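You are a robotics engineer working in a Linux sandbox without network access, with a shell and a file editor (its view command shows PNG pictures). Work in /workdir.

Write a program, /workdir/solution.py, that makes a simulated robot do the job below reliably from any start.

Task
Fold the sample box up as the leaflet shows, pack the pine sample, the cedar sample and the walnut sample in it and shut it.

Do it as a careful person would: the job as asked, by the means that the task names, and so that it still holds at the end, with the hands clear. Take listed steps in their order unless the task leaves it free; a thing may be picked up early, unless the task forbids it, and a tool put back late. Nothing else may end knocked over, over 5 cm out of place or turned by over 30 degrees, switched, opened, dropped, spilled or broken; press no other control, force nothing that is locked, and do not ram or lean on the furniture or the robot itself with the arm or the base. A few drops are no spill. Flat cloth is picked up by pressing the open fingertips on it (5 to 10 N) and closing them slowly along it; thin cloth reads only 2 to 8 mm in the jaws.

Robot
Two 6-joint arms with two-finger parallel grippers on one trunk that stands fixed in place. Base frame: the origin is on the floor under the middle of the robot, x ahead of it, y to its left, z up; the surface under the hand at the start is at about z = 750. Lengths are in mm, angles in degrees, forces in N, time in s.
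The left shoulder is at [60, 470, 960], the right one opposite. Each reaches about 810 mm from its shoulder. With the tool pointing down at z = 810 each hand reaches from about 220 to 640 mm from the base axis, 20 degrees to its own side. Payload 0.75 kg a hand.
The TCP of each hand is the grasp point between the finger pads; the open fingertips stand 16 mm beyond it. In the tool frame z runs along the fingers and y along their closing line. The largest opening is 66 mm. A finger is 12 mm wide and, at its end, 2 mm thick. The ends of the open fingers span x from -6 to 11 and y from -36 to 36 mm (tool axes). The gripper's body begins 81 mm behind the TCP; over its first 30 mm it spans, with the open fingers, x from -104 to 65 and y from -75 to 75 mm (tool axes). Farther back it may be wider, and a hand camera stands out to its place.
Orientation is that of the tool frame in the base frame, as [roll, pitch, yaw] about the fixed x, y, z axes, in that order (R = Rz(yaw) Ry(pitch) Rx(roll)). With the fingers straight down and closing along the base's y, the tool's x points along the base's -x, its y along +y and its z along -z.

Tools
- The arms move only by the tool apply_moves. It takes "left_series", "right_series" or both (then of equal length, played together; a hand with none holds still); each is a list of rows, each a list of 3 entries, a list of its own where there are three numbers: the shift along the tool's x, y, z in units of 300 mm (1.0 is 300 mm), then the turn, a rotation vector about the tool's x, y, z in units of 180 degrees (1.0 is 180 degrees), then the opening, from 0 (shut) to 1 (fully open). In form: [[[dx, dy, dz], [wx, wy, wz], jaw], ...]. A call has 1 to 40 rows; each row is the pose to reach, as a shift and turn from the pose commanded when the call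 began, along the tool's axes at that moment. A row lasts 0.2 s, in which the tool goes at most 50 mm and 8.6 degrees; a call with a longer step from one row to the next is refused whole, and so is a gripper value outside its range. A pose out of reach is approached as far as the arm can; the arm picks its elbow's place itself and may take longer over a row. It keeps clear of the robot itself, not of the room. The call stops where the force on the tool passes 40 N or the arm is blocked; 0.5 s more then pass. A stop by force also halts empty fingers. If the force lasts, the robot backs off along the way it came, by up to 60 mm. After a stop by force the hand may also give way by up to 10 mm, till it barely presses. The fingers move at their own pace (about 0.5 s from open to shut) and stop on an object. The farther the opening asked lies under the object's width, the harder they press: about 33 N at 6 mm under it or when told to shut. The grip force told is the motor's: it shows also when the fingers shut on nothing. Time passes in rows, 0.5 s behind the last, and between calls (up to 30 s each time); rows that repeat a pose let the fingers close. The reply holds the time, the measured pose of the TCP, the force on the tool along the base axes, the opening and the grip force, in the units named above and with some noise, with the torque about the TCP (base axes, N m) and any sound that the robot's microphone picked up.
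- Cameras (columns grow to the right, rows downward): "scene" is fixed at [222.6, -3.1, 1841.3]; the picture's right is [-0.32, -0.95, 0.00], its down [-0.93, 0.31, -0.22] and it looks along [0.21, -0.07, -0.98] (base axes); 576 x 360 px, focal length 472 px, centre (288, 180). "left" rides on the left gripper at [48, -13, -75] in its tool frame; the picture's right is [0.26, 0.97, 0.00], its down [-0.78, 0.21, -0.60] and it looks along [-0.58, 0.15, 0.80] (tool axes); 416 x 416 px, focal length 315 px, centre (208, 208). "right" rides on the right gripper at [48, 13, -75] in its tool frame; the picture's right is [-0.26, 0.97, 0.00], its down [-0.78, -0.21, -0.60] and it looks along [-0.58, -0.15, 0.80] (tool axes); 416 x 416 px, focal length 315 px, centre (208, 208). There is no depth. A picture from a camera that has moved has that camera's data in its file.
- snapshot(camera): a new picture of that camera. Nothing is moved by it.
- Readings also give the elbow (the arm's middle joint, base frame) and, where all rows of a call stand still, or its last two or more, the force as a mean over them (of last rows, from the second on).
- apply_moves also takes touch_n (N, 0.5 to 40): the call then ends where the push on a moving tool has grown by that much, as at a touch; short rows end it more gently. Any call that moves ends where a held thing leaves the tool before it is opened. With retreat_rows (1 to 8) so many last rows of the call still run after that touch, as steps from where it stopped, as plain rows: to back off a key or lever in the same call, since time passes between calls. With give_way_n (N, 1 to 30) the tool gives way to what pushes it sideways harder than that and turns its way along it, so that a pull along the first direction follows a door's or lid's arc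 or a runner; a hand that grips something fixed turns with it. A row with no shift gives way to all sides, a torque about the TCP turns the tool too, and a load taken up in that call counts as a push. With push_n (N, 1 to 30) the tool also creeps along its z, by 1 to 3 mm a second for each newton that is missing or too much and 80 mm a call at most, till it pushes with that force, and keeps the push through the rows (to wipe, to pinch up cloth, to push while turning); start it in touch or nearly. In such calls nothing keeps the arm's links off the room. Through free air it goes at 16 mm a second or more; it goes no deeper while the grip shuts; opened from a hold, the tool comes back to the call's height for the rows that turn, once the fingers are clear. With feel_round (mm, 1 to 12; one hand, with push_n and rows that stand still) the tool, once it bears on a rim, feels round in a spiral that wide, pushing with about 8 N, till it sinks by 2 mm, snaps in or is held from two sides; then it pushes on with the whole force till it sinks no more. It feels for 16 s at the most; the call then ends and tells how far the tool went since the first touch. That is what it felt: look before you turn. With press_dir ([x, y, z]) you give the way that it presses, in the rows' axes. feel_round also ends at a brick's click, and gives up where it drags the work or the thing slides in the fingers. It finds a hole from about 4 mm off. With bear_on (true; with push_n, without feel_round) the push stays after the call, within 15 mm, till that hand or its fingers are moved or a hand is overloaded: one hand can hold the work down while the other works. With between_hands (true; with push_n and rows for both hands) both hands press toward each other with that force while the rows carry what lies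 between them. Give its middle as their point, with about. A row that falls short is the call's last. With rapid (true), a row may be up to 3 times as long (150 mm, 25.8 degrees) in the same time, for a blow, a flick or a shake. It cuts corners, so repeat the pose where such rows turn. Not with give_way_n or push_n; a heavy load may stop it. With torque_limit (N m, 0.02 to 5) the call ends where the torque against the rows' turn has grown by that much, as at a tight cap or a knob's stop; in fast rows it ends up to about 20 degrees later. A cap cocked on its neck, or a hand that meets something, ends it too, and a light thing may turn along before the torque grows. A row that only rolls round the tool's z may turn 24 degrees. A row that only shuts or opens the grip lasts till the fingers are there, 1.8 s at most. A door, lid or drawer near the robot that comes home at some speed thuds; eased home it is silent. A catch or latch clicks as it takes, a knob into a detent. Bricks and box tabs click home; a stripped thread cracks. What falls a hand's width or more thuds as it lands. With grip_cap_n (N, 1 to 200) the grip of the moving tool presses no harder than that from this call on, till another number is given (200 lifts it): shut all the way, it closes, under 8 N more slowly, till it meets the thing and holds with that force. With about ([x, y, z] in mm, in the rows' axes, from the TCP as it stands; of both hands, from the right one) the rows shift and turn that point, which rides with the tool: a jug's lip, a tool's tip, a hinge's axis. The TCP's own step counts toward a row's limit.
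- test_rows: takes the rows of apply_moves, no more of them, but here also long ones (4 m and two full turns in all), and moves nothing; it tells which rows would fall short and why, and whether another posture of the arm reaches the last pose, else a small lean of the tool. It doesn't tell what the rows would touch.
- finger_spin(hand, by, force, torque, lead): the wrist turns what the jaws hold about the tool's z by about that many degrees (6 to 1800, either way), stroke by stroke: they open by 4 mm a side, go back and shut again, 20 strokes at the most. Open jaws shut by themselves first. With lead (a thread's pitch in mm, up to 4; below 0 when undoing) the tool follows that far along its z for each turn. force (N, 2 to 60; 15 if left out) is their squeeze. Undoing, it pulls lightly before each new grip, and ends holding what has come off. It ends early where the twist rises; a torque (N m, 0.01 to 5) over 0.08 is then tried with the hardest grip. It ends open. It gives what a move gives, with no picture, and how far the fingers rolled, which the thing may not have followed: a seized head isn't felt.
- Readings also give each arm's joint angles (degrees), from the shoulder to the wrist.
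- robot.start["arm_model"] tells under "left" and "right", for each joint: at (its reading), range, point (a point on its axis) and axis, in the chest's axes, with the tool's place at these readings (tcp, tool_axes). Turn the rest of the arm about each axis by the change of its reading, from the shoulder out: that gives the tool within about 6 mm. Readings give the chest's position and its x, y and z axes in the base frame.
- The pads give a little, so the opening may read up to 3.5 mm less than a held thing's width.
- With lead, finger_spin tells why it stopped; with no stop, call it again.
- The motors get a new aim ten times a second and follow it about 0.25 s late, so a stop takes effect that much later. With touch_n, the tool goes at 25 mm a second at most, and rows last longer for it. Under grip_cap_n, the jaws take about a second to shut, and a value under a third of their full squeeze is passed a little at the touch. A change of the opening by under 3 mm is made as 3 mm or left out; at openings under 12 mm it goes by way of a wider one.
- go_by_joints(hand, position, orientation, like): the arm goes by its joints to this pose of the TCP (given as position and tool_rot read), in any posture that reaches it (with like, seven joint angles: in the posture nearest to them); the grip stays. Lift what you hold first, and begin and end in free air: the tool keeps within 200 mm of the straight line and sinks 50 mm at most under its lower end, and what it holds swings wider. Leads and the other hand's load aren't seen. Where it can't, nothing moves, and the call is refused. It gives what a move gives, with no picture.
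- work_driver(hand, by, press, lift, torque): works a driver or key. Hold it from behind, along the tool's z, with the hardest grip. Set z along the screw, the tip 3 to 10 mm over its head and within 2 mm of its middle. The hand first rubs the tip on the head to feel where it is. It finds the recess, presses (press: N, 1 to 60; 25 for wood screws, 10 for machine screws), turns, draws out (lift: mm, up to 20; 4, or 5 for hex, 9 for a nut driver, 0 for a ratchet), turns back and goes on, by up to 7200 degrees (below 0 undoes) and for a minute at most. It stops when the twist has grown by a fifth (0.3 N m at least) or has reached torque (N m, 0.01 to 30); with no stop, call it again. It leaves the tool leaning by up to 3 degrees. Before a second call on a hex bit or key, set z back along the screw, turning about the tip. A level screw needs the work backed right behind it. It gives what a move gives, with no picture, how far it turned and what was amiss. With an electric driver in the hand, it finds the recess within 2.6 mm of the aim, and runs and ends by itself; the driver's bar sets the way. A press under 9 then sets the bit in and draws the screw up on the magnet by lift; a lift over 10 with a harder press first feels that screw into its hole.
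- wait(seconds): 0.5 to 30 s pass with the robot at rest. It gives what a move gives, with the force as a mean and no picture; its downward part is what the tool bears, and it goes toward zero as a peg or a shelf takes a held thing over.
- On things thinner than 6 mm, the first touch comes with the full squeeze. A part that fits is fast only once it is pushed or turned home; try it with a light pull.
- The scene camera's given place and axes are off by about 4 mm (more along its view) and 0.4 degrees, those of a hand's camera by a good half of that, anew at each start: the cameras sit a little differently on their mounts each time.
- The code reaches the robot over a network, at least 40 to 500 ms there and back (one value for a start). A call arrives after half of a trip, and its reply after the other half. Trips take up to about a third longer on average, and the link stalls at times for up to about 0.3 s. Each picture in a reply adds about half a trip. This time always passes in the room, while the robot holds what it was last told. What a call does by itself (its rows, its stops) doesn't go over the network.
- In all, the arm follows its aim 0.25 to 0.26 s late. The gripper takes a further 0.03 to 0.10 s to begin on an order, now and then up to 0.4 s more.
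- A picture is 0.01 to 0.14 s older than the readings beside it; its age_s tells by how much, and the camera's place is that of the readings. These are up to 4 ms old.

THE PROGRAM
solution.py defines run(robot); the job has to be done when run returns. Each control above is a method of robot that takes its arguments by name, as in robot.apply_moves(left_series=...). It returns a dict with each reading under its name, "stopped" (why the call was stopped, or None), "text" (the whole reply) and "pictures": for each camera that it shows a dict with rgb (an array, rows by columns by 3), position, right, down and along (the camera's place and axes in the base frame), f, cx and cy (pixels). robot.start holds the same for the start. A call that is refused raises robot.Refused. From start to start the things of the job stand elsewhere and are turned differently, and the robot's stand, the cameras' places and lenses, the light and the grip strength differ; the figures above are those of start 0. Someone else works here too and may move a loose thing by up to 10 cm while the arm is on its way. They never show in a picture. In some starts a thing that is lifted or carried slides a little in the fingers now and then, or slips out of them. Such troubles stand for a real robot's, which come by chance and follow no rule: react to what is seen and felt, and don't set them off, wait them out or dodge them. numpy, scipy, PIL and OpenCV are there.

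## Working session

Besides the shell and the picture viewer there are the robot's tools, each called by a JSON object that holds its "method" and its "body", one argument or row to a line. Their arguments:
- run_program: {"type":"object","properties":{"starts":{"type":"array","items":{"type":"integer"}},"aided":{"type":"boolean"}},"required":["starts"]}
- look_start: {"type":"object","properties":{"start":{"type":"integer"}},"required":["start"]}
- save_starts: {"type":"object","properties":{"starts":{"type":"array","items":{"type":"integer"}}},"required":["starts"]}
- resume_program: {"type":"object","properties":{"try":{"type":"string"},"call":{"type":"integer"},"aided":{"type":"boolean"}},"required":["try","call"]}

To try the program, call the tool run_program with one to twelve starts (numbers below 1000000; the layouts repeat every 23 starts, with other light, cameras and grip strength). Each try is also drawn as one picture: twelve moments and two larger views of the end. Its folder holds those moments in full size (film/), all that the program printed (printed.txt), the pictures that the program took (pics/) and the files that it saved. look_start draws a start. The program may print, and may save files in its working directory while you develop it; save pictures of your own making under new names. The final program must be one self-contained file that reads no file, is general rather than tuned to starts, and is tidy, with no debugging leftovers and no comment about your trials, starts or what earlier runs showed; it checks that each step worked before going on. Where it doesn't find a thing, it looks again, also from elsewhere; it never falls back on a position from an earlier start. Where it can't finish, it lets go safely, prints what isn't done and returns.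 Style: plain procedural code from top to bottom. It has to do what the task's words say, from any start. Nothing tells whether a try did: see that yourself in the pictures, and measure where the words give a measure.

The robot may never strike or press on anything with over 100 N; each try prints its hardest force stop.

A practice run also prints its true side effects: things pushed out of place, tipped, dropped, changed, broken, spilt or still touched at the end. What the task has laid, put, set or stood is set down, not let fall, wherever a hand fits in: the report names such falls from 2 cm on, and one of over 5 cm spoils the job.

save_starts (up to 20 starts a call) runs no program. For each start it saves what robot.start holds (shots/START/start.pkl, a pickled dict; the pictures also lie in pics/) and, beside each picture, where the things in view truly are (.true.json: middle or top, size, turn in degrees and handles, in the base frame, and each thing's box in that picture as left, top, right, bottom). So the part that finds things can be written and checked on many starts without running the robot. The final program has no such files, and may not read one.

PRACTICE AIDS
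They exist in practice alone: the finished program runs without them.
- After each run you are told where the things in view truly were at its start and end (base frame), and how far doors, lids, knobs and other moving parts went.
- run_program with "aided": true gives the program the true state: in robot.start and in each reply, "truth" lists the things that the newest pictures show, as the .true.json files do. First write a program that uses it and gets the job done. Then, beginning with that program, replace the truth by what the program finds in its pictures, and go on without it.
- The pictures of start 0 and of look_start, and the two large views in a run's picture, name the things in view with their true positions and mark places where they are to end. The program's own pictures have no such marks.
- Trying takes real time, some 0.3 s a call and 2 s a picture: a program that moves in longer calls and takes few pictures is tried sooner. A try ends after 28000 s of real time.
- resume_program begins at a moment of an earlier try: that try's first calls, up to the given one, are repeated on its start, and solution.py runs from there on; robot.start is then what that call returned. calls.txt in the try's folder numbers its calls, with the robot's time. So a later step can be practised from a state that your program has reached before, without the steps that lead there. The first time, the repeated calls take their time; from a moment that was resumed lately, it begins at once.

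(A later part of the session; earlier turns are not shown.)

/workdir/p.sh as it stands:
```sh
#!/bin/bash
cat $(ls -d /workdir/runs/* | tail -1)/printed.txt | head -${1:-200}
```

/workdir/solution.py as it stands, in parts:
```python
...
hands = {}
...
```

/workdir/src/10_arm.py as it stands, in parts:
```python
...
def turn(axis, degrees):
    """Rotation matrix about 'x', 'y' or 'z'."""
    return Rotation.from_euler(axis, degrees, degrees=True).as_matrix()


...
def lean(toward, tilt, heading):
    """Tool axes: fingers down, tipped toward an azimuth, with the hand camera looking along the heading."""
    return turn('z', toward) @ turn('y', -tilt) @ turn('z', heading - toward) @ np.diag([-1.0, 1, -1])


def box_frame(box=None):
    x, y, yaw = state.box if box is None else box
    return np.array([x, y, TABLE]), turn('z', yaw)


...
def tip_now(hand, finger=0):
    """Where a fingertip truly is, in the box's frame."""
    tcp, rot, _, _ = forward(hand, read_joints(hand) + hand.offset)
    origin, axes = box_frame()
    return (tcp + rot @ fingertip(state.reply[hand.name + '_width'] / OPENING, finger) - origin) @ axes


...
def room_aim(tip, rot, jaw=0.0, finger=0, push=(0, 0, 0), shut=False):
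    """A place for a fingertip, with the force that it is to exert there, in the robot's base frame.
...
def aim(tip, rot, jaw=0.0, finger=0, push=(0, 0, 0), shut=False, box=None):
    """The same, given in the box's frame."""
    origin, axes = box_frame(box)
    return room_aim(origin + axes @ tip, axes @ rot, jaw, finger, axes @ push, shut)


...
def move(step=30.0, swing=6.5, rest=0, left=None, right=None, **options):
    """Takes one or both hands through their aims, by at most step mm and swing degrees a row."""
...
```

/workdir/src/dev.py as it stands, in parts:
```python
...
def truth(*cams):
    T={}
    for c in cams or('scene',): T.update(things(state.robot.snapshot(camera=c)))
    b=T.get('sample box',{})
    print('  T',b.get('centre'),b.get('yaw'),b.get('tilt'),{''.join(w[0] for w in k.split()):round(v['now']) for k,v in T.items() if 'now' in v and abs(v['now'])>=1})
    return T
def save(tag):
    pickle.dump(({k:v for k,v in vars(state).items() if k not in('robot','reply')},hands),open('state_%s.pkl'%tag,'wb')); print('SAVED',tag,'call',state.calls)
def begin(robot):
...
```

```bash
cd /workdir; cat src/10_arm.py
```

```text
"""Folds the sample box, packs the three wood samples in it and shuts it."""
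from types import SimpleNamespace

import cv2
import numpy as np
from scipy import ndimage
from scipy.optimize import least_squares
from scipy.spatial.transform import Rotation

TABLE = 750.0
JOINTS = [0, 1, 3, 4, 5, 6]                              # the readings that belong to real joints
SPRING = np.array([82.0, 250, 220, 30, 70, 21])          # N m / rad
LAG = np.radians([0.25, 0.68, 0.5, 0.2, 0.17, 0.4])      # by which friction keeps each joint behind
SAG = np.radians([0.0, 0.16, 0.13, 0.0, 0.0, 0.0])       # per N m of the arm's own weight
OPENING = 66.0

state = SimpleNamespace(robot=None, reply=None, box=np.array([430.0, 20.0, 0.0]))
hands = {}


class Trouble(Exception):
    """A step did not work."""


# ---------------------------------------------------------------- geometry

def turn(axis, degrees):
    """Rotation matrix about 'x', 'y' or 'z'."""
    return Rotation.from_euler(axis, degrees, degrees=True).as_matrix()


def spin(vector):
    """Rotation matrix of a rotation vector."""
    return cv2.Rodrigues(np.asarray(vector, float))[0]


def rotvec(matrix):
    return Rotation.from_matrix(matrix).as_rotvec()


def lean(toward, tilt, heading):
    """Tool axes: fingers down, tipped toward an azimuth, with the hand camera looking along the heading."""
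    return turn('z', toward) @ turn('y', -tilt) @ turn('z', heading - toward) @ np.diag([-1.0, 1, -1])


def box_frame(box=None):
    x, y, yaw = state.box if box is None else box
    return np.array([x, y, TABLE]), turn('z', yaw)


# ---------------------------------------------------------------- arm model

def forward(hand, q):
    """TCP, tool axes, Jacobian and joint points for the joint angles q."""
    rot, shift, axes, points = np.eye(3), np.zeros(3), [], []
    for axis, point, angle in zip(hand.axes, hand.points, q - hand.zero):
        axes.append(rot @ axis)
        points.append(rot @ point + shift)
        joint = spin(axis * angle)
        shift = shift + rot @ (point - joint @ point)
        rot = rot @ joint
    axes, points, tcp = np.array(axes), np.array(points), rot @ hand.tcp + shift
    return tcp, rot @ hand.tool, np.vstack([np.cross(axes, tcp - points).T, axes.T]), points


def inverse(hand, tcp, rot, q):
    """Joint angles for a tool pose, found from q on, and what is left of the distance."""
    weight = np.array([1, 1, 1, 200, 200, 200.0])
    for _ in range(60):
        p, r, jacobian, _ = forward(hand, q)
        miss = np.r_[tcp - p, rotvec(rot @ r.T)] * weight
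        if np.linalg.norm(miss) < 0.02:
            break
        jacobian = jacobian * weight[:, None]
        step = np.linalg.solve(jacobian.T @ jacobian + 4 * np.eye(6), jacobian.T @ miss)
        q = q + step * min(1, 0.3 / np.abs(step).max())
    return q, np.linalg.norm(miss)


def own_weight(hand, q):
    """Torque of the arm's weight at each joint, in N m."""
    tcp, rot, jacobian, p = forward(hand, q)
    torque = np.zeros(6)
    for centre, mass, last in ((0.4 * p[1] + 0.6 * p[2], 0.8, 1), (0.6 * p[2] + 0.4 * p[4], 0.35, 2),
                               (0.15 * p[2] + 0.85 * p[4], 0.4, 3), (tcp - 125 * rot[:, 2], 0.8, 5)):
        moments = np.cross(centre - p[:last + 1], [0, 0, -9.81e-3 * mass])
        torque[:last + 1] += (moments * jacobian[3:, :last + 1].T).sum(1)
    return torque


def make_hand(name, start):
    model, chest = start['arm_model'][name], np.array([0, 0, 960.0])
    axes = np.array(model['axis'])[JOINTS]
    u, _, v = np.linalg.svd(np.array(model['tool_axes']).T)
    return SimpleNamespace(
        name=name, sign=1 if name == 'left' else -1, zero=np.radians(model['at'])[JOINTS],
        axes=axes / np.linalg.norm(axes, axis=1)[:, None], points=np.array(model['point'])[JOINTS] + chest,
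        tcp=np.array(model['tcp']) + chest, tool=u @ v, limits=np.radians(model['range'])[JOINTS],
        offset=np.zeros(6), mount=np.zeros(6), bias=np.zeros(6), drag=np.zeros(6), order=None, aim=None)


def read_pose(hand):
    rot = Rotation.from_euler('xyz', state.reply[hand.name + '_tool_rot'], degrees=True).as_matrix()
    return np.array(state.reply[hand.name + '_position'], float), rot


def read_joints(hand):
    return inverse(hand, *read_pose(hand), np.radians(state.reply[hand.name + '_joint angles'])[JOINTS])[0]


def fingertip(jaw, finger):
    """The end of a finger in tool axes; finger is -1 or 1, or 0 for the point between the two."""
    return np.array([2.8, finger * jaw * OPENING / 2, 16.0])


def tip_now(hand, finger=0):
    """Where a fingertip truly is, in the box's frame."""
    tcp, rot, _, _ = forward(hand, read_joints(hand) + hand.offset)
    origin, axes = box_frame()
    return (tcp + rot @ fingertip(state.reply[hand.name + '_width'] / OPENING, finger) - origin) @ axes


# ---------------------------------------------------------------- motion

def room_aim(tip, rot, jaw=0.0, finger=0, push=(0, 0, 0), shut=False):
    """A place for a fingertip, with the force that it is to exert there, in the robot's base frame.

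    With shut, the jaws are told to close fully, and jaw is the opening at which the work will stop them.
    """
    return SimpleNamespace(tip=np.array(tip, float), rot=rot, jaw=jaw, finger=finger, push=np.array(push, float),
                           shut=shut)


def aim(tip, rot, jaw=0.0, finger=0, push=(0, 0, 0), shut=False, box=None):
    """The same, given in the box's frame."""
    origin, axes = box_frame(box)
    return room_aim(origin + axes @ tip, axes @ rot, jaw, finger, axes @ push, shut)


def tip_of(goal, finger):
    return goal.tip + goal.rot @ (fingertip(goal.jaw, finger) - fingertip(goal.jaw, goal.finger))


def between(a, b, share):
    start = tip_of(a, b.finger)
    return room_aim(start + (b.tip - start) * share, a.rot @ spin(rotvec(a.rot.T @ b.rot) * share),
                    a.jaw + (b.jaw - a.jaw) * share, b.finger, a.push + (b.push - a.push) * share, b.shut)


def joints_for(hand, goal, q):
    """The joint readings at which the hand truly is at the goal."""
    q, miss = inverse(hand, goal.tip - goal.rot @ fingertip(goal.jaw, goal.finger), goal.rot, q + hand.offset)
    if miss > 1:
        raise Trouble('a pose is out of the %s arm\'s reach' % hand.name)
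    return q - hand.offset


def order_for(hand, goal, q):
    """The pose to command so that the soft arm, against its weight and friction, rests at q and pushes as asked."""
    jacobian = forward(hand, q)[2]
    lever = goal.rot @ fingertip(goal.jaw, goal.finger)
    torque = (jacobian[:3].T @ goal.push + jacobian[3:].T @ np.cross(lever, goal.push)) / 1000
    return forward(hand, q + torque / SPRING - SAG * own_weight(hand, q) + LAG * hand.drag + hand.bias)[:2]


def adopt_pose(hand):
    """Takes the measured pose as the commanded one, as the robot does after a stop."""
    hand.order = read_pose(hand)
    tcp, rot, _, _ = forward(hand, read_joints(hand) + hand.offset)
    jaw = hand.aim.jaw if hand.aim else min(1.0, state.reply[hand.name + '_width'] / OPENING)
    hand.aim = room_aim(tcp + rot @ fingertip(jaw, 0), rot, jaw)


def move(step=30.0, swing=6.5, rest=0, left=None, right=None, **options):
    """Takes one or both hands through their aims, by at most step mm and swing degrees a row."""
    paths = {name: list(path) if isinstance(path, (list, tuple)) else [path]
             for name, path in (('left', left), ('right', right)) if path is not None}
    goals = {name: [hands[name].aim] for name in paths}
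    for i in range(max(len(path) for path in paths.values())):
        legs = {name: (goals[name][-1], path[min(i, len(path) - 1)]) for name, path in paths.items()}
        count = max(max(np.linalg.norm(b.tip - tip_of(a, b.finger)) / step, np.linalg.norm(b.push - a.push) / 6,
                        np.degrees(np.linalg.norm(rotvec(a.rot.T @ b.rot))) / swing, 1) for a, b in legs.values())
        count = int(np.ceil(count - 1e-6))
        for name, (a, b) in legs.items():
            goals[name] += [between(a, b, k / count) for k in range(1, count + 1)]
    rows = {}
    for name in paths:
        hand, q = hands[name], read_joints(hands[name])
        rows[name] = []
        for goal in goals[name][1:] + goals[name][-1:] * rest:
            q, before = joints_for(hand, goal, q), q
            hand.drag = np.clip(hand.drag + (q - before) / np.radians(0.15), -1, 1)
            rows[name].append((order_for(hand, goal, q), goal))
    send(rows, **options)


def send(rows, **options):
    """Plays rows of (commanded pose, aim), 40 to a call."""
    for first in range(0, max(len(r) for r in rows.values()), 40):
        series = {}
        for name, all_rows in rows.items():
            hand, part = hands[name], all_rows[first:first + 40]
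            p0, r0 = hand.order
            series[name + '_series'] = [[list((p - p0) @ r0 / 300), list(rotvec(r0.T @ r) / np.pi), 0.0 if goal.shut else float(goal.jaw)]
                                        for (p, r), goal in part]
        try:
            state.reply = state.robot.apply_moves(**series, **options, **({'rapid': True} if too_long(series) else {}))
        except state.robot.Refused as refusal:
            raise Trouble('a move was refused: %s' % refusal)
        for name, all_rows in rows.items():
            hands[name].order, hands[name].aim = all_rows[first:first + 40][-1]
        trace(rows)
        if state.reply['stopped']:
            for hand in hands.values():
                adopt_pose(hand)
            raise Trouble('a move was stopped: %s' % state.reply['stopped'])


def too_long(series):
    for rows in series.values():
        shifts = np.diff([[0, 0, 0]] + [row[0] for row in rows], axis=0) * 300
        turns = Rotation.from_rotvec(np.array([[0, 0, 0]] + [row[1] for row in rows]) * np.pi)
        if np.linalg.norm(shifts, axis=1).max() > 49 or np.degrees((turns[:-1].inv() * turns[1:]).magnitude()).max() > 8.5:
            return True
    return False


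def settle(*names, within=1.5, tries=4):
    """In free air, corrects the hands until their fingertips are where they were aimed."""
    for _ in range(tries):
        todo = {}
        for name in names:
            hand, q = hands[name], read_joints(hands[name])
            miss = joints_for(hand, hand.aim, q) - q
            if np.linalg.norm(forward(hand, q)[2][:3] @ miss) > within:
                hand.bias += miss * np.where(miss * hand.drag > 0, 0.9, 0.3)
                todo[name] = hand.aim
        if not todo:
            break
        move(**todo)


def posture(hand, goal):
    """The joint readings for a goal with the elbow up and the wrist unwound."""
    facing = np.arctan2(hand.sign * 470 - goal.tip[1], goal.tip[0] - 60) * hand.sign
    heading = np.arctan2(-goal.rot[1, 0], -goal.rot[0, 0])
    roll = (heading * hand.sign + facing + np.pi) % (2 * np.pi) - np.pi
    return joints_for(hand, goal, np.array([facing, 0.4, 1.5, 0, 1.2, roll]))


def travel(name, goal):
    """Goes by the joints, through free air; this also tells the program which pose is commanded."""
    hand = hands[name]
    q = posture(hand, goal)
    hand.drag = np.sign(q - read_joints(hand))
    tcp, rot = order_for(hand, goal, q)
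    try:
        state.reply = state.robot.go_by_joints(
            hand=name, position=list(tcp), orientation=list(Rotation.from_matrix(rot).as_euler('xyz', degrees=True)),
            like=list(np.degrees(np.insert(q, 2, 0))))
    except state.robot.Refused as refusal:
        raise Trouble('a move was refused: %s' % refusal)
    hand.order, hand.aim = (tcp, rot), goal
    trace({name: 0})
```

```bash
cd /workdir; cat src/20_see.py src/30_cal.py src/40_fold.py src/dev.py body.py mk.py off.py
```

```text
# ---------------------------------------------------------------- pictures of the flat blank

def mirrored(lines):
    return lines + [((-b[0], b[1]), (-a[0], a[1])) for a, b in lines]


def along_lines(lines):
    """Points along lines on the blank's upper face, with the normal to the right of each line."""
    points, normals = [], []
    for a, b in np.array(lines, float):
        length = np.linalg.norm(b - a)
        way = (b - a) / length
        for distance in np.linspace(2, length - 2, max(2, int(length / 3))):
            points.append([*(a + way * distance), 3.0])
            normals.append([way[1], -way[0], 0.0])
    return np.array(points), np.array(normals)


HALF_OUTLINE = [(0, -198), (81, -198), (83, -149), (88, -147), (126, -147), (135.5, -127), (137.3, -89), (137.3, 89),
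                (135.5, 127), (126, 147), (84, 147), (100, 159), (125.2, 195), (125.2, 292), (83, 309), (77, 317),
                (66, 358.5), (0, 358.5)]
OUTLINE = np.array(HALF_OUTLINE + [(-x, y) for x, y in HALF_OUTLINE[::-1]])
RIMS = along_lines(mirrored([
    ((0, -198), (29, -198)), ((33, -201), (64, -201)), ((80.8, -198), (82.8, -150)), ((91, -147), (125, -147)),
    ((125.7, -146.4), (136, -126.3)), ((135.5, -126), (135.5, -91)), ((137.3, -88), (137.3, 88)),
    ((135.5, 91), (135.5, 126)), ((136, 126.3), (125.7, 146.4)), ((125, 146.8), (100, 146.8)),
    ((125.1, 195), (125.1, 292)), ((125.5, 292), (83, 309)), ((76.9, 316.7), (65.9, 358.7)), ((66, 358.5), (0, 358.5))]))
CREASES = along_lines([((-80, y), (80, y)) for y in (91.6, 142.7, 315.7)] + [((-25, -91.8), (25, -91.8))] + mirrored([
    ((86.4, -85), (86.4, 85)), ((81.8, 150), (81.8, 305)), ((92, 88), (132, 88)), ((92, -87.5), (132, -87.5)),
    ((33, -84.7), (64, -84.7)), ((88.5, -140), (88.5, -95)), ((88.3, 95), (88.3, 140))]))


def take_view(name):
    """A hand camera's picture, as lightness and redness, with what is needed to tell where it was taken from."""
    hand = hands[name]
    picture = state.robot.snapshot(camera=name)['pictures'][name]
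    smooth = ndimage.gaussian_filter(picture['rgb'].astype(float), (0.8, 0.8, 0)) + 4
    light = np.log(smooth.sum(2))
    u, _, v = np.linalg.svd(np.array([picture['right'], picture['down'], picture['along']]).T)
    tcp, rot = read_pose(hand)
    return SimpleNamespace(
        hand=hand, q=read_joints(hand), place=(np.array(picture['position']) - tcp) @ rot, axes=rot.T @ u @ v,
        f=picture['f'], centre=np.array([picture['cx'], picture['cy']]) - 0.5, rgb=smooth, light=light,
        red=np.log(smooth[..., 0] / smooth[..., 2]), clear=(light > np.percentile(light, 75) - 0.75).astype(float))


def camera_of(view, box=None, offset=None, mount=None):
    """The camera's place and axes in the box's frame."""
    offset = view.hand.offset if offset is None else offset
    mount = view.hand.mount if mount is None else mount
    tcp, rot, _, _ = forward(view.hand, view.q + offset)
    origin, axes = box_frame(box)
    return (tcp + rot @ (view.place + mount[:3]) - origin) @ axes, axes.T @ rot @ spin(mount[3:]) @ view.axes


def project(view, camera, points):
    local = (points - camera[0]) @ camera[1]
    return local[..., :2] / np.maximum(local[..., 2:], 1) * view.f + view.centre


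def sample(image, pixels):
    return ndimage.map_coordinates(image, [pixels[..., 1], pixels[..., 0]], order=1)


def match_outline(view, camera, span, turns):
    """The shift and turn of the blank, from where it is thought to lie, at which its rim fits the picture best."""
    cell, n = 2.0, int(span / 2)
    xs, ys = np.arange(-230 - span, 230 + span, cell), np.arange(-250 - span, 410 + span, cell)
    grid = np.stack([*np.meshgrid(xs, ys), np.full((len(ys), len(xs)), 2.0)], -1)
    pixels = project(view, camera, grid)
    clear = (sample(ndimage.minimum_filter(view.clear, 5), pixels) > 0.99).astype(np.float32)
    red = sample(view.red, pixels).astype(np.float32)
    mean = cv2.blur(red * clear, (13, 13)) / (cv2.blur(clear, (13, 13)) + 1e-3)
    contrast = np.clip((red - mean) / 0.06, -1, 1) * clear
    best = (-np.inf, None)
    for yaw in turns:
        inside = np.zeros(clear.shape, np.uint8)
        corners = (OUTLINE @ turn('z', yaw)[:2, :2].T - [xs[0], ys[0]]) / cell
        cv2.fillPoly(inside, [np.int32(corners * 16)], 1, shift=4)
        inside = inside.astype(np.float32)
        score = cv2.matchTemplate(contrast, (inside - cv2.blur(inside, (13, 13)))[n:-n, n:-n], cv2.TM_CCORR)
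        row, column = np.unravel_index(score.argmax(), score.shape)
        if score.max() > best[0]:
            best = score.max(), np.array([(column - n) * cell, (row - n) * cell, yaw])
    return best


def find_lines(view, camera, reach):
    """Points of the flat blank's rim and creases, the pixels where they are seen, and the lines' normals there."""
    found = []
    across = np.arange(-reach - 4, reach + 4.01, 0.25)
    for (points, normals), is_rim in ((RIMS, True), (CREASES, False)):
        points = points.copy()
        if is_rim:
            points[((camera[0] - points) * normals).sum(1) > 0, 2] = 0
        pixels = project(view, camera, points[:, None] + normals[:, None] * across[None, :, None])
        clear = sample(view.clear, pixels)
        profile = ndimage.uniform_filter1d(sample(view.red if is_rim else view.light, pixels), 3, axis=0)
        if is_rim:
            mean = ndimage.uniform_filter1d(profile, 13, axis=1)
            strength = (mean[:, 10:-22] - mean[:, 22:-10]) / 0.08
        else:
            mean = ndimage.uniform_filter1d(profile, 7, axis=1)
            strength = (np.minimum(profile[:, :-32], profile[:, 32:]) - mean[:, 16:-16]) / 0.02
        peak = strength.argmax(1)
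        good = (clear.mean(1) > 0.85) & (clear[:, 0] > 0.9) & (clear[:, -1] > 0.9)
        good &= (strength.max(1) > 1) & (peak > 0) & (peak < strength.shape[1] - 1)
        way = project(view, camera, points + np.cross(normals, [0, 0, 1])) - project(view, camera, points)
        way = way[:, ::-1] * [-1, 1] / (np.linalg.norm(way, axis=1)[:, None] + 1e-9)
        found.append((points[good], pixels[np.arange(len(peak)), peak + 16][good], way[good]))
    return [np.concatenate(part) for part in zip(*found)]


def line_misses(view, camera, lines):
    return ((project(view, camera, lines[0]) - lines[1]) * lines[2]).sum(1)


def lock_on_blank(view, span=50, turns=range(-8, 9, 2)):
    """The camera pose, free of the arm's readings, from which the flat blank looks as it does in the view."""
    camera = camera_of(view)
    x, y, yaw = match_outline(view, camera, span, turns)[1]
    camera = (camera[0] - [x, y, 0]) @ turn('z', yaw), turn('z', -yaw) @ camera[1]
    for reach in (10, 7, 5, 4, 3):
        lines = find_lines(view, camera, reach)

        def misses(change):
            moved = camera[0] + change[:3], spin(change[3:]) @ camera[1]
            return np.r_[line_misses(view, moved, lines), change[:3] * 0.05, change[3:] * 10]
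        change = least_squares(misses, np.zeros(6), loss='cauchy', f_scale=reach / 4, x_scale=[3] * 3 + [0.01] * 3).x
        camera = camera[0] + change[:3], spin(change[3:]) @ camera[1]
    view.lines = find_lines(view, camera, 2.5)
    view.fit = np.sum(np.abs(line_misses(view, camera, view.lines)) < 1)
    return camera


def solve_arms(views):
    """Fits the joints' zero errors, the cameras' seats and the blank's place to the lines seen."""
    spread = np.r_[np.radians([0.5, 0.5, 0.5, 3, 1.5, 4]), 1.5, 1.5, 3.5, np.radians([0.25] * 3)]
    start = state.box.copy()

    def parts(x, name):
        values = x[3:15] * spread if name == 'left' else x[15:27] * spread
        return values[:6], values[6:]

    def misses(x):
        return np.concatenate([line_misses(v, camera_of(v, start + x[:3], *parts(x, v.hand.name)), v.lines)
                               for v in views] + [x[3:] * 3, x[:3] * 0.01])
    x = least_squares(misses, np.zeros(27), loss='soft_l1', f_scale=3).x
    x = least_squares(misses, x, loss='cauchy', f_scale=2).x
    state.box = start + x[:3]
    for name, hand in hands.items():
        hand.offset, hand.mount = parts(x, name)
    return [np.median(np.abs(line_misses(v, camera_of(v), v.lines))) for v in views]


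def view_aim(name, target, distance, rot):
    """The aim at which a hand's camera looks at a point of the box from a distance."""
    sign = hands[name].sign
    camera = np.array([*target, 0.0]) - rot @ [-0.58, 0.15 * sign, 0.8] * distance
    return aim(camera + rot @ (fingertip(1, 0) - [48, -13 * sign, -75]), rot, 1.0)


def park(name):
    sign = hands[name].sign
    travel(name, room_aim([330, 430 * sign, 980], lean(0, 0, -20 * sign), 1.0))


def calibrate():
    """Looks at the flat blank with each hand from several postures, and so learns the arms' errors."""
    views = []
    for name, target in (('right', (0, -60)), ('left', (0, 140))):
        sign = hands[name].sign
        for distance, toward, tilt, heading in ((330, -50, 5, -90), (280, 20, 35, -140), (280, 130, 12, -50),
                                                (300, -50, 5, 0), (280, -110, 35, 40)):
            goal = view_aim(name, target, distance, lean(toward * sign, tilt, heading * sign))
            move(**{name: goal}, step=40, swing=8)
            view = take_view(name)
            lock_on_blank(view)
            print(name, view.fit)
            views.append(view)
        move(**{name: room_aim([330, 400 * sign, 960], lean(0, 0, -20 * sign), 1.0)}, step=40, swing=8)
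    print(np.round(solve_arms(views), 2) * 100)
    for view in views:
        view.lines = find_lines(view, camera_of(view), 2.5)
    print(np.round(solve_arms(views), 2) * 100)
    for h in hands.values(): print(np.degrees(h.offset), h.mount[:3], np.degrees(h.mount[3:]), state.box)


def place_from(view, camera):
    """Sets the box's place so that the view, which was matched from the given camera pose, agrees with the arm."""
    seen = camera_of(view)
    yaw = np.degrees(rotvec(seen[1] @ camera[1].T)[2])
    shift = box_frame()[1] @ (seen[0] - turn('z', yaw) @ camera[0])
    start = state.box + [shift[0], shift[1], yaw]
    state.box = least_squares(lambda box: line_misses(view, camera_of(view, box), view.lines), start,
                              loss='cauchy', f_scale=2).x


def find_flat(name='left'):
    sign = hands[name].sign
    move(**{name: view_aim(name, (0, 60), 290, lean(-50 * sign, 5, -80 * sign))})
    view = take_view(name)
    place_from(view, lock_on_blank(view))
    print('flat', view.fit, state.box, np.median(abs(line_misses(view, camera_of(view), view.lines))).round(2))


def slide(new, press=4, tilt=25):
    rl, rr = lean(-70, 0, -70), lean(70, tilt, 70)
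    a, b = (0, 200), (0, -60)
    move(left=aim((*a, 40), rl, 1), right=aim((*b, 40), rr, 1))
    move(left=aim((*a, 3), rl, 1, push=(0, 0, -press)), right=aim((*b, 5), rr, 1, push=(0, 0, -press)), step=10)
    move(left=aim((*a, 3), rl, 1, push=(0, 0, -press), box=new), right=aim((*b, 5), rr, 1, push=(0, 0, -press), box=new), step=6, swing=2)
    state.box = np.array(new, float)
    move(left=aim((*a, 60), rl, 1), right=aim((b[0], b[1] - 20, 60), rr, 1), step=15)


# ---------------------------------------------------------------- folding

SPRING_BACK = 31.0         # degrees that a crease gives back
CREASE = 2.7               # N mm that a crease resists with, for each mm of its length


def resting(goal):
    """The same aim without its push."""
    return room_aim(goal.tip, goal.rot, goal.jaw, goal.finger, shut=goal.shut)


def raised(goal, height):
    return room_aim(goal.tip + [0, 0, height], goal.rot, goal.jaw, goal.finger, shut=goal.shut)


def pressing(spot, rot, force, jaw=0.0, side=(0, 0)):
    """The aim at which the fingertips bear on the card at a spot of the box."""
    return aim((*spot, 3 + 4.7 * abs(rot[2, 0])), rot, jaw, push=(*side, -force))


def let_off(name, height=70):
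    """Takes the push off a hand and lifts it straight up from where it is."""
    hand = hands[name]
    origin, axes = box_frame()
    here = room_aim(origin + axes @ tip_now(hand, hand.aim.finger), hand.aim.rot, hand.aim.jaw, hand.aim.finger)
    move(**{name: [raised(here, 1), raised(here, 12), raised(here, height)]})


def fold_flap(hinge, outward, length, width, rot, spot, hold_rot, target=90):
    """The right hand holds the card down while a finger of the left lifts a flap that lies flat and folds it."""
    left, axes, hinge = hands['left'], turn('z', outward), np.array([*hinge, 0.0])
    finger = 1 if rot[:, 1] @ axes[:, 0] > 0 else -1
    corner, moment = 4.7 * abs(rot[2, 0]), CREASE * width

    def at(u, z, push=(0, 0), jaw=1.0):
        return aim(hinge + axes @ [u, 0, z + corner], rot, jaw, finger, axes @ [push[0], 0, push[1]])

    def where():
        u, _, z = (tip_now(left, finger) - hinge) @ axes
        return np.array([u, z - corner])

    def ray(angle):
        along = np.array([np.cos(np.radians(angle)), np.sin(np.radians(angle))])
        return along, np.array([-along[1], along[0]])

    def on_rim(angle):
        along, across = ray(angle)
        return at(*([0, 1.5] + along * length - across * 1.5),
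                  -15 * along + across * moment / length * min(1, angle / SPRING_BACK))

    def behind(angle, rest):
        along, across = ray(angle)
        place = [0, 1.5] - across * 1.5 + (along * length - ray(72)[0] * 9 if angle < 72 else along * (length - 9))
        way = ray(180 - min(90 - angle, 25))[0]
        size = moment * np.clip((angle - rest) / SPRING_BACK, 0, 1) / (length - (9 if angle > 72 else 0)) / (way @ across)
        return at(*place, way * size, 1.0 if angle < 60 else 0.45)

    hold = pressing(spot, hold_rot, 18)
    move(left=at(length + 7, 65), right=raised(hold, 60))
    move(left=[at(length + 7, 10), at(length + 7, 0, (0, -4))], right=[raised(hold, 10), hold], step=12)
    move(left=[at(length, 0, (-4, -4)), at(length, 0, (-15, -3))], step=4, rest=1)
    move(left=[on_rim(angle) for angle in range(5, 51, 5)])
    print('rim', where(), np.hypot(*where()))
    move(left=[at(*(ray(30)[0] * length), (-4, 2)), at(length + 6, 14), at(length + 5, 4)], step=8)
    truth()
    move(left=[behind(angle, 20) for angle in np.arange(20, target + SPRING_BACK - 7, 7)])
    for k in range(3):
        u, z = where()
        angle = np.degrees(np.arctan2(z - 1.5, u) + 1.5 / np.hypot(u, z))
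        print('angle', angle); truth()
        move(left=behind(target + SPRING_BACK + 4 * k - 4, 20))
    move(left=[behind(target + 15, target), behind(target, target), at(14, length - 6), at(14, 75)], step=12)
    truth()


import pickle, os
np.set_printoptions(suppress=True,precision=1,linewidth=200)
state.calls=0; state.verbose=True
def trace(rows):
    r=state.reply
    extra=[l for l in r['text'].split('\n') if not l.startswith(('t:','left_','right_','chest','left joints','right joints','stops so'))]
    if not(state.verbose or extra): return
    o,ax=box_frame()
    for n in rows:
        h=hands[n];t=tip_now(h,h.aim.finger);R=forward(h,read_joints(h)+h.offset)[1]
        print('#%d %s %.0f'%(state.calls,n[0],r['t']),'tip',t,'e',t-(h.aim.tip-o)@ax,'r%.1f'%np.degrees(np.linalg.norm(rotvec(R@h.aim.rot.T))),'F',np.round(np.array(r[n+'_force'])@ax).astype(int),'w%.1f/%.0f'%(r[n+'_width'],r[n+'_finger_force']),*extra)
class Wrap:
    def __init__(s,r): s.r=r; s.Refused=r.Refused; s.start=r.start
    def __getattr__(s,k):
        def f(**kw):
            state.calls+=1; return getattr(s.r,k)(**kw)
        return f
def things(r):
    t=r.get('truth',[]); t=t['things'] if isinstance(t,dict) else t
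    return {x['name'].replace('sample box ',''):x for x in t}
def truth(*cams):
    T={}
    for c in cams or('scene',): T.update(things(state.robot.snapshot(camera=c)))
    b=T.get('sample box',{})
    print('  T',b.get('centre'),b.get('yaw'),b.get('tilt'),{''.join(w[0] for w in k.split()):round(v['now']) for k,v in T.items() if 'now' in v and abs(v['now'])>=1})
    return T
def save(tag):
    pickle.dump(({k:v for k,v in vars(state).items() if k not in('robot','reply')},hands),open('state_%s.pkl'%tag,'wb')); print('SAVED',tag,'call',state.calls)
def begin(robot):
    state.robot=Wrap(robot); state.reply=robot.start
    if SAVED:
        s,h=pickle.loads(SAVED); vars(state).update(s); hands.update(h)
        for x in hands.values(): vars(x.aim).setdefault('shut',False)
        if 'left_position' not in state.reply: state.reply=state.robot.wait(seconds=.5)
    else:
        for n in('left','right'): hands[n]=make_hand(n,robot.start); adopt_pose(hands[n])
def run(robot):
    begin(robot)
    A=np.array([400,60,0.])
    state.verbose=False
    for k in range(3):
        d=A-state.box
        if abs(d[:2]).max()<5 and abs(d[2])<1.5: break
        b=state.box.copy(); slide(b+d/.7); state.box=A.copy(); find_flat()
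    truth(); save('A'); state.verbose=True
    Rh=lean(75,30,75)
    fold_flap((86.5,40),0,50.8,179,turn('y',14)@lean(-90,35,-90),(0,40),Rh)
    let_off('right'); save('far')
    fold_flap((-86.5,40),180,50.8,179,turn('y',-14)@lean(-90,30,-90),(0,40),Rh)
    let_off('right'); save('near')
import sys,glob
s=''.join(open(f).read() for f in sorted(glob.glob('src/[0-9]*.py')))+open('src/dev.py').read()
s+='SAVED=%r\n'%(open(sys.argv[1],'rb').read() if len(sys.argv)>1 else None)+open('body.py').read()
open('solution.py','w').write(s);compile(s,'solution.py','exec')
import glob,pickle
exec(''.join(open(f).read() for f in sorted(glob.glob('/workdir/src/[0-9]*.py'))))
np.set_printoptions(suppress=True,precision=1,linewidth=200)
state.reply=pickle.load(open('/workdir/shots/0/start.pkl','rb'))
for n in('left','right'): hands[n]=make_hand(n,state.reply); adopt_pose(hands[n])
def trace(r): pass
def reach(n,g):
    h=hands[n];tcp=g.tip-g.rot@fingertip(g.jaw,g.finger);d=np.linalg.norm(tcp-200*g.rot[:,2]-[60,470*h.sign,960])
    try: return round(d),np.degrees(posture(h,g)).round().astype(int)
    except Trouble: return round(d),'X'
```

View /workdir/start0/pics/000_scene.png

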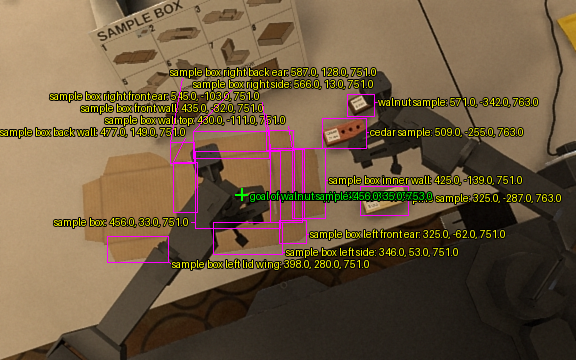

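```bash
cd /workdir; ls runs runs/022_start0 runs/022_start0/film pics tmp; cat runs/022_start0/printed.txt | cut -c1-220; cat runs/020_start0/printed.txt | cut -c1-200 | head -80
```

```text
pics:

runs:
003_start0
004_start0
005_start0
006_start0
007_start0
008_start0
009_start0
010_start0
011_start0
012_start0
013_start0
014_start0
015_start0
016_start0
017_start1
017_start8
018_start0
019_start0
020_start0
021_start0
022_start0

runs/022_start0:
calls.txt
film
film.png
pics
printed.txt
solution.py
state_A.pkl
state_far.pkl

runs/022_start0/film:
00_66s.png
01_66s.png
02_72s.png
03_73s.png
04_79s.png
05_84s.png
06_84s.png
07_88s.png
08_89s.png
09_89s.png
10_92s.png
11_96s.png

tmp:
a.png
b.png
c1.png
c8.png
cal1.pkl
cal1.py
cal2.py
cal3.py
cal4.py
cal5.py
cal8.pkl
fr1.py
hfit.py
kfit.py
m.png
m0.png
m1.png
o.txt
s0.png
t.py
truths.py
views1.pkl
views8.pkl
flat 510 [399.6  57.2  -1.1] 0.34
  T [398.0, 52.0, 752.0] -3.0 0 {}
SAVED A call 58
#59 l 76 tip [143.4  41.   69.6] e [-0.9  1.   2. ] r0.3 F [-13   5   1] w65.9/0
#59 r 76 tip [-0.2 39.  67.2] e [-0.2 -1.   1.9] r0.1 F [-10 -14   1] w0.0/26
#60 l 78 tip [144.1  42.1   3.9] e [-0.2  2.1  1.3] r0.3 F [-16   8  10] w65.1/0
#60 r 78 tip [-2.6 37.2  6.4] e [-2.6 -2.8  1. ] r1.1 F [ -8 -13  25] w0.0/26
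#61 l 79 tip [135.2  42.7   3.9] e [-2.1  2.7  1.2] r0.7 F [17  1  2] w66.1/0
#62 l 82 tip [76.5 19.2 20.5] e [-43.8 -20.8 -21.6] r6.6 F [ 20 -12  -7] w65.9/0
rim [-10.   17.9] 20.506990246159376
#63 l 84 tip [143.1  40.6   7.2] e [0.8 0.6 0.6] r0.7 F [ 2 -2  3] w65.9/0
  T [390.0, 58.0, 751.0] -3.0 0 {'rs': 6}
#65 l 88 tip [50.4 36.2 31.6] e [-22.5  -3.8 -12. ] r3.8 F [13 -3 -3] w30.1/0
angle 144.51067898946795
  T [388.0, 59.0, 751.0] -3.0 0 {'rs': 7}
#67 l 88 tip [49.3 36.9 29.6] e [-19.6  -3.1 -12.4] r3.7 F [12 -3 -4] w30.1/0
angle 147.44573540544098
  T [388.0, 59.0, 751.0] -3.0 0 {'rs': 7}
#69 l 89 tip [40.5 34.9 24.3] e [-25.8  -5.1 -16.4] r4.4 F [10 -6 -6] w30.1/0
angle 157.97869772653317
  T [388.0, 59.0, 751.0] -3.0 0 {'rs': 7}
#71 l 90 tip [39.1 33.7 23.9] e [-24.7  -6.3 -15.3] r4.4 F [ 8 -5 -6] w30.1/0
#72 l 92 tip [100.6  41.   76.2] e [ 0.1  1.  -1.4] r0.2 F [ 0  1 -5] w65.9/0
  T [396.0, 57.0, 751.0] -3.0 0 {'rs': 7}
#74 r 94 tip [-1.4 40.  74.4] e [ 0.6 -1.1 -2.4] r0.4 F [ 0  0 -6] w0.0/25
SAVED far call 74
#75 l 96 tip [-45.2  81.4  76.5] e [99.1 41.4  9.2] r16.3 F [ 7 -5 -4] w65.9/0 stopped in row 7 (left hand): the arm was blocked (hand on the other arm); the commanded pose is now the measured one
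#75 r 96 tip [-77.9  71.4  63.9] e [-77.9  31.4  -1.4] r10.6 F [-7 -5 -3] w0.0/26 stopped in row 7 (left hand): the arm was blocked (hand on the other arm); the commanded pose is now the measured one
Traceback (most recent call last):
  File "solution.py", line 607, in run
    fold_flap((-86.5,40),180,50.8,179,turn('y',-14)@lean(-90,30,-90),(0,40),Rh)
    ~~~~~~~~~^^^^^^^^^^^^^^^^^^^^^^^^^^^^^^^^^^^^^^^^^^^^^^^^^^^^^^^^^^^^^^^^^^
  File "solution.py", line 541, in fold_flap
    move(left=at(length + 7, 65), right=raised(hold, 60))
    ~~~~^^^^^^^^^^^^^^^^^^^^^^^^^^^^^^^^^^^^^^^^^^^^^^^^^
  File "solution.py", line 194, in move
    send(rows, **options)
    ~~~~^^^^^^^^^^^^^^^^^
  File "solution.py", line 216, in send
    raise Trouble('a move was stopped: %s' % state.reply['stopped'])
<run_path>.Trouble: a move was stopped: stopped in row 7 (left hand): the arm was blocked (hand on the other arm); the commanded pose is now the measured one
#52 l 68 tip [144.8  21.   62. ] e [-0.2  1.   2. ] r0.1 F [-13   8   1] w66
#52 r 68 tip [-35.6  19.1  41.1] e [-0.6 -0.9  1.1] r0.1 F [ -6 -10   3] w0
#53 l 70 tip [145.1  21.1  12.6] e [0.1 1.1 0.6] r0.1 F [-5  3  3] w66
#53 r 70 tip [-35.7  19.4  12.7] e [-0.7 -0.6  0.7] r0.1 F [-7 -9  4] w0
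#54 l 71 tip [145.8  21.2   3.3] e [0.8 1.2 1.3] r0.5 F [-9  6  7] w66
#54 r 71 tip [-36.   18.2   6.9] e [-1.  -1.8  1.9] r1.2 F [ -8 -13  24] w0
#55 l 72 tip [138.9  23.    3.5] e [1.4 3.  1.5] r0.3 F [15 -5  0] w66
#56 l 73 tip [137.3  22.1   3.1] e [-0.2  2.1  1.1] r0.6 F [8 6 6] w66
#56 r 73 tip [-36.   18.6   6.7] e [-1.  -1.4  1.7] r0.9 F [-11 -12  25] w0
  T [385.0, 47.0, 751.0] -2.0 0 {}
#58 l 74 tip [135.4  24.    8.2] e [-1.6  4.  -2.6] r0.9 F [16  1 -5] w66
  T [383.0, 49.0, 751.0] -2.0 0 {'rs': 6}
#60 l 76 tip [133.4  24.5  18.1] e [-1.5  4.5 -1.4] r1.0 F [27 -6 -6] w66
  T [383.0, 49.0, 751.0] -1.0 0 {'rs': 17}
#62 l 77 tip [130.   24.3  26.9] e [-1.4  4.3 -0.6] r1.3 F [22 -3 -4] w66
  T [383.0, 49.0, 751.0] -1.0 0 {'rs': 28}
#64 l 79 tip [118.4  22.9  41.6] e [-5.3  2.9  3.5] r1.7 F [21  0  4] w66
  T [383.0, 49.0, 751.0] -1.0 0 {'rs': 48}
#66 l 80 tip [69.1 -8.5 32.5] e [-44.2 -28.5  -6.7] r6.1 F [ 9 -7 -5] w66
  T [384.0, 49.0, 751.0] -1.0 0 {'rs': 21}
#68 l 82 tip [66.8 -4.3 40.9] e [-34.3 -24.3  -2.7] r4.9 F [12 -9 -5] w66
  T [384.0, 50.0, 751.0] -2.0 0 {'rs': 21}
```

```bash
cd /workdir
python3 - <<'E'
exec(open('off.py').read())
for n,h in hands.items(): print(n,np.degrees(h.limits).round(), h.points, h.axes, h.tcp)
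E
cat runs/022_start0/calls.txt | sed -n 50,62p | cut -c1-150; cat runs/020_start0/solution.py | tail -25 | cut -c1-220
```

```text
left [[-175.  175.]
 [-104.   70.]
 [   2.  178.]
 [-175.  175.]
 [-105.  126.]
 [-175.  175.]] [[  60.   470.   912. ]
 [  60.   470.   960. ]
 [ 183.   289.6 1174.1]
 [ 295.7  124.3 1175.9]
 [ 352.    41.7 1176.7]
 [ 350.5   43.7 1072. ]] [[ 0.   0.  -1. ]
 [ 0.8  0.6  0. ]
 [ 0.8  0.6  0. ]
 [-0.6  0.8 -0. ]
 [ 0.8  0.6 -0. ]
 [ 0.  -0.   1. ]] [349.2  45.5 977. ]
right [[-175.  175.]
 [-104.   70.]
 [   2.  178.]
 [-175.  175.]
 [-105.  126.]
 [-175.  175.]] [[  60.  -470.   911.9]
 [  60.  -470.   960. ]
 [ 150.1 -415.9 1247.2]
 [ 316.7 -315.9 1200. ]
 [ 400.  -265.9 1176.4]
 [ 398.1 -267.  1071.7]] [[ 0.   0.   1. ]
 [-0.5  0.9  0. ]
 [-0.5  0.9  0. ]
 [ 0.8  0.5 -0.2]
 [-0.5  0.9  0. ]
 [-0.  -0.  -1. ]] [ 396.4 -268.   976.7]
50 65.6 s snapshot
51 65.8 s snapshot
52 67.2 s apply_moves
53 68.6 s apply_moves
54 70.0 s apply_moves
55 71.5 s apply_moves
56 72.9 s apply_moves
57 72.9 s snapshot
58 73.2 s snapshot
59 75.6 s apply_moves
60 77.8 s apply_moves
61 79.4 s apply_moves
62 82.0 s apply_moves
    return T
def save(tag):
    pickle.dump(({k:v for k,v in vars(state).items() if k not in('robot','reply')},hands),open('state_%s.pkl'%tag,'wb')); print('SAVED',tag,'call',state.calls)
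def begin(robot):
    state.robot=Wrap(robot); state.reply=robot.start
    if SAVED:
        s,h=pickle.loads(SAVED); vars(state).update(s); hands.update(h)
        if 'left_position' not in state.reply: state.reply=state.robot.wait(seconds=.5)
    else:
        for n in('left','right'): hands[n]=make_hand(n,robot.start); adopt_pose(hands[n])
SAVED=b'\x80\x04\x95\xfa\x0c\x00\x00\x00\x00\x00\x00}\x94(\x8c\x03box\x94\x8c\x16numpy._core.multiarray\x94\x8c\x0c_reconstruct\x94\x93\x94\x8c\x05numpy\x94\x8c\x07ndarray\x94\x93\x94K\x00\x85\x94C\x01b\x94\x87\x94R\x94(
def run(robot):
    begin(robot)
    Rh=lean(80,32,80); hold=lambda F,N=0,z=5: aim((-35,20,z),Rh,0,push=(N,0,-F))
    Rw=turn('y',14)@lean(-90,30,-90); f=1 if (Rw@[0,1,0])[0]>0 else -1
    w=lambda x,z,N=0,D=0,jaw=1: aim((x,20,z),Rw,jaw,f,push=(-N,0,-D))
    move(left=w(145,60),right=hold(0,0,40)); move(left=w(145,12),right=hold(0,0,12),step=10)
    move(left=w(145,2,0,4),right=hold(18),step=4)
    move(left=w(137.5,2,4,4),step=3); move(left=w(137.5,2,14,3),right=hold(18,5)); truth()
    for th in(10,20,30,45,60,75,90,105,120):
        a=np.radians(th); L=min(th,40)*.3; N=14 if th<50 else 6 if th<70 else 0
        move(left=w(86.5+51*np.cos(a)+1.5*np.sin(a),2+(51-(0 if th<50 else 8))*np.sin(a),N*np.cos(a)+L*np.sin(a),N*np.sin(a)-L*np.cos(a)),step=3); T=truth()
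        if T['right side']['now']<th/3: return
    move(left=w(120,50),step=5);truth()
    save('far')
```

```bash
cd /workdir; cat > src/40_fold.py <<'E'


# ---------------------------------------------------------------- folding

SPRING_BACK = 31.0         # degrees that a crease gives back
CREASE = 2.7               # N mm that a crease resists with, for each mm of its length


def raised(goal, height):
    """The same aim higher up, without its push."""
    return room_aim(goal.tip + [0, 0, height], goal.rot, goal.jaw, goal.finger, shut=goal.shut)


def ray(angle):
    """Unit vectors along and across a direction in a plane."""
    along = np.array([np.cos(np.radians(angle)), np.sin(np.radians(angle))])
    return along, np.array([-along[1], along[0]])


def hold_down(name, spot, force=18):
    """Sets a hand's shut fingers on the box's floor and presses it to the table."""
    sign = hands[name].sign
    rot = lean(-80 * sign, 32, -80 * sign)
    goal = aim((*spot, 5), rot, push=(0, 0, -force))
    move(**{name: raised(goal, 85)})
    move(**{name: [raised(goal, 10), goal]}, step=20)


def let_off(name, height=80):
    """Takes the push off a hand and lifts it straight up from where it is."""
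    hand = hands[name]
    origin, axes = box_frame()
    here = room_aim(origin + axes @ tip_now(hand, hand.aim.finger), hand.aim.rot, hand.aim.jaw, hand.aim.finger)
    move(**{name: [raised(here, 1), raised(here, 12), raised(here, height)]})


def side_aim(side, out, z, push=(0, 0), jaw=1.0):
    """The left hand's outer finger at a side wall (1: far, -1: near), so far out from its crease and so high."""
    rot = turn('y', 14 * side) @ lean(-90, 30, -90)
    finger = 1 if rot[0, 1] * side > 0 else -1
    return aim(((86.5 + out) * side, 25, z + 2.3), rot, jaw, finger, (push[0] * side, 0, push[1]))


def side_tip(side):
    left = hands['left']
    x, _, z = tip_now(left, left.aim.finger)
    return np.array([x * side - 86.5, z - 2.3])


def prise_side(side):
    """Lifts a side that lies flat by the friction on its edge, so that it stays a little off the table."""
    def on_edge(angle, push=17):
        along, across = ray(angle)
        return side_aim(side, *(along * 51 - across * 2), -push * along + across * 0.3 * min(angle, 33))

    move(left=side_aim(side, 59, 75))
    move(left=[side_aim(side, 59, 10), side_aim(side, 59, 0, (0, -4))], step=20)
    move(left=[side_aim(side, 51, 0, (-4, -4)), side_aim(side, 51, 0, (-17, -3))], step=4, rest=1)
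    move(left=[on_edge(angle) for angle in (5, 10, 15, 20, 25, 30, 35, 40, 43)])
    print('rim', side_tip(side), np.hypot(*side_tip(side)))
    move(left=[side_aim(side, 46, 26, (-8, 2)), side_aim(side, 53, 14), side_aim(side, 60, 12)], step=8)


def fold_side(side, target):
    """Hooks a finger behind a side and folds it over so far that it springs back to the target angle."""
    def behind(angle):
        along, across = ray(angle)
        place = [0, 1.5] - across * 1.5 + (along * 51 - ray(76)[0] * 9 if angle < 76 else along * 42)
        way = ray(np.clip(90 + angle, 155, 211))[0]
        size = CREASE * 179 * np.clip((angle - 10) / SPRING_BACK, 0, 1) / (42 if angle > 76 else 51) / (way @ across)
        return side_aim(side, *place, way * size, np.interp(angle, [50, 90], [1, 0.5]))

    move(left=[side_aim(side, 59, 0, (0, -2)), side_aim(side, 49, 0, (-4, -1))], step=6)
    angle = target + SPRING_BACK - 9
    move(left=[behind(a) for a in np.linspace(16, angle, 16)])
    for _ in range(6):
        out, z = side_tip(side)
        reached = np.degrees(np.arctan2(z - 1.5, out) + 1.5 / np.hypot(out, z))
        print('angle', angle, reached); truth()
        if reached > target + SPRING_BACK - 1:
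            break
        angle += min(target + SPRING_BACK - reached, 7)
        move(left=behind(angle))
    move(left=[side_aim(side, -10, 42, (-5, -1), 0.5), side_aim(side, 10, 43, jaw=0.5), side_aim(side, 14, 85, jaw=0.5)], step=10)
    truth()
E
cat > body.py <<'E'
def run(robot):
    begin(robot)
    hold_down('right',(0,25))
    for side in (1,-1):
        move(left=aim((0,190,110),lean(-90,30,-90),1))
        move(left=aim((side*140,150,100),lean(-90,30,-90),1))
        prise_side(side); truth()
        fold_side(side,89)
        move(left=aim((side*120,170,110),lean(-90,30,-90),1))
        save('side%d'%side)
E
python3 mk.py runs/022_start0/state_A.pkl
```

```text
(no output)
```

{"method": "resume_program", "body": {
  "try": "022_start0",
  "call": 58,
  "aided": true
}}

```text
start 0: the program crashed; ended at 86 s after 8 calls; force stops 1, the hardest at 40 N; side effects: none; picture: runs/023_start0/film.png
truly, at the start (base frame, mm): sample box middle [456.0, 33.0, 751.0], turned -10.0 degrees; pine sample middle [325.0, -287.0, 763.0], turned -91.0 degrees; sample box inside top [456.0, 35.0, 753.0], turned -10.0 degrees; cedar sample middle [509.0, -255.0, 763.0], turned -90.0 degrees; walnut sample middle [571.0, -342.0, 763.0], turned -80.0 degrees; sample box left side middle [346.0, 53.0, 751.0], turned to 0.0 degrees (shut 90.0, open 0.0); sample box left back ear middle [367.0, 168.0, 751.0], turned to 0.0 degrees (shut 90.0, open 0.0); sample box left front ear middle [325.0, -62.0, 751.0], turned to -0.0 degrees (shut 90.0, open 0.0); sample box inner wall middle [425.0, -139.0, 751.0], turned to 0.0 degrees (shut 90.0, open 0.0); sample box wall top middle [430.0, -111.0, 751.0], turned to -0.0 degrees (shut 90.0, open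 0.0); sample box back wall middle [477.0, 149.0, 751.0], turned to -0.0 degrees (shut 90.0, open 0.0); sample box front wall middle [435.0, -82.0, 751.0], turned to -0.0 degrees (shut 90.0, open 0.0); sample box right front ear middle [545.0, -103.0, 751.0], turned to -0.0 degrees (shut 90.0, open 0.0); sample box right side middle [566.0, 13.0, 751.0], turned to 0.0 degrees (shut 90.0, open 0.0); sample box left lid wing middle [398.0, 280.0, 751.0], turned to 0.0 degrees (shut 90.0, open 0.0); sample box right back ear middle [587.0, 128.0, 751.0], turned to 0.0 degrees (shut 90.0, open 0.0)
truly, at the end (base frame, mm): sample box middle [388.0, 58.0, 751.0], turned -4.0 degrees; pine sample middle [325.0, -287.0, 763.0], turned -91.0 degrees; sample box inside top [388.0, 59.0, 753.0], turned -4.0 degrees; cedar sample middle [509.0, -255.0, 763.0], turned -90.0 degrees; walnut sample middle [571.0, -342.0, 763.0], turned -80.0 degrees; sample box right side middle [500.0, 50.0, 752.0], turned to 0.5 degrees (shut 90.0, open 0.0); sample box right back ear middle [509.0, 166.0, 752.0], turned to 0.3 degrees (shut 90.0, open 0.0); sample box back wall middle [397.0, 175.0, 751.0], turned to -0.0 degrees (shut 90.0, open 0.0); sample box left side middle [276.0, 66.0, 752.0], turned to 0.3 degrees (shut 90.0, open 0.0); sample box front wall middle [380.0, -59.0, 752.0], turned to 0.3 degrees (shut 90.0, open 0.0); sample box left back ear middle [285.0, 182.0, 752.0], turned to 0.3 degrees (shut 90.0, open 0.0); sample box right front ear middle [492.0, -68.0, 752.0], turned to 0.3 degrees (shut 90.0, open 0.0); sample box wall top middle [378.0, -88.0, 752.0], turned to -0.0 degrees (shut 90.0, open 0.0); sample box left front ear middle [268.0, -51.0, 752.0],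 turned to 0.2 degrees (shut 90.0, open 0.0); sample box inner wall middle [376.0, -116.0, 752.0], turned to -0.0 degrees (shut 90.0, open 0.0); sample box right lid wing middle [507.0, 282.0, 752.0], turned to 0.2 degrees (shut 90.0, open 0.0)
truly, parts that move: sample box left side turns from 90 (shut) to 0 (open) degrees: 0 at the start, 0 to 0.4 on the way, 0.3 at the end; sample box left back ear turns from 90 (shut) to 0 (open) degrees: 0 at the start, 0 to 0.3 on the way, 0.3 at the end; sample box left front ear turns from 90 (shut) to 0 (open) degrees: -0 at the start, -0 to 0.2 on the way, 0.2 at the end; sample box inner wall turns from 90 (shut) to 0 (open) degrees: 0 at the start, 0 to 0 on the way, -0 at the end; sample box wall top turns from 90 (shut) to 0 (open) degrees: -0 at the start, -0 to -0 on the way, -0 at the end; sample box back wall turns from 90 (shut) to 0 (open) degrees: -0 at the start, -0 to 0.3 on the way, -0 at the end; sample box front wall turns from 90 (shut) to 0 (open) degrees: -0 at the start, -0 to 0.3 on the way, 0.3 at the end; sample box right front ear turns from 90 (shut) to 0 (open) degrees: -0 at the start, -0 to 0.3 on the way, 0.3 at the end
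#66 l 86 tip [130.6  26.8   6.9] e [  5.5   1.8 -28.7] r1.5 F [-14   8   3] w65.9/0 stopped in row 3 (right hand): the force on the tool passed its limit at 40 N (the readings are from after the stop); the commanded pose is now the measured one
Traceback (most recent call last):
  File "solution.py", line 611, in run
    prise_side(side); truth()
    ~~~~~~~~~~^^^^^^
  File "solution.py", line 540, in prise_side
    move(left=[on_edge(angle) for angle in (5, 10, 15, 20, 25, 30, 35, 40, 43)])
    ~~~~^^^^^^^^^^^^^^^^^^^^^^^^^^^^^^^^^^^^^^^^^^^^^^^^^^^^^^^^^^^^^^^^^^^^^^^^
  File "solution.py", line 194, in move
    send(rows, **options)
    ~~~~^^^^^^^^^^^^^^^^^
  File "solution.py", line 216, in send
    raise Trouble('a move was stopped: %s' % state.reply['stopped'])
<run_path>.Trouble: a move was stopped: stopped in row 3 (right hand): the force on the tool passed its limit at 40 N (the readings are from after the stop); the commanded pose is now the measured one
```

```bash
cd /workdir; ./p.sh | head -12 | cut -c1-200
```

```text
#66 l 86 tip [130.6  26.8   6.9] e [  5.5   1.8 -28.7] r1.5 F [-14   8   3] w65.9/0 stopped in row 3 (right hand): the force on the tool passed its limit at 40 N (the readings are from after the stop)
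Traceback (most recent call last):
  File "solution.py", line 611, in run
    prise_side(side); truth()
    ~~~~~~~~~~^^^^^^
  File "solution.py", line 540, in prise_side
    move(left=[on_edge(angle) for angle in (5, 10, 15, 20, 25, 30, 35, 40, 43)])
    ~~~~^^^^^^^^^^^^^^^^^^^^^^^^^^^^^^^^^^^^^^^^^^^^^^^^^^^^^^^^^^^^^^^^^^^^^^^^
```

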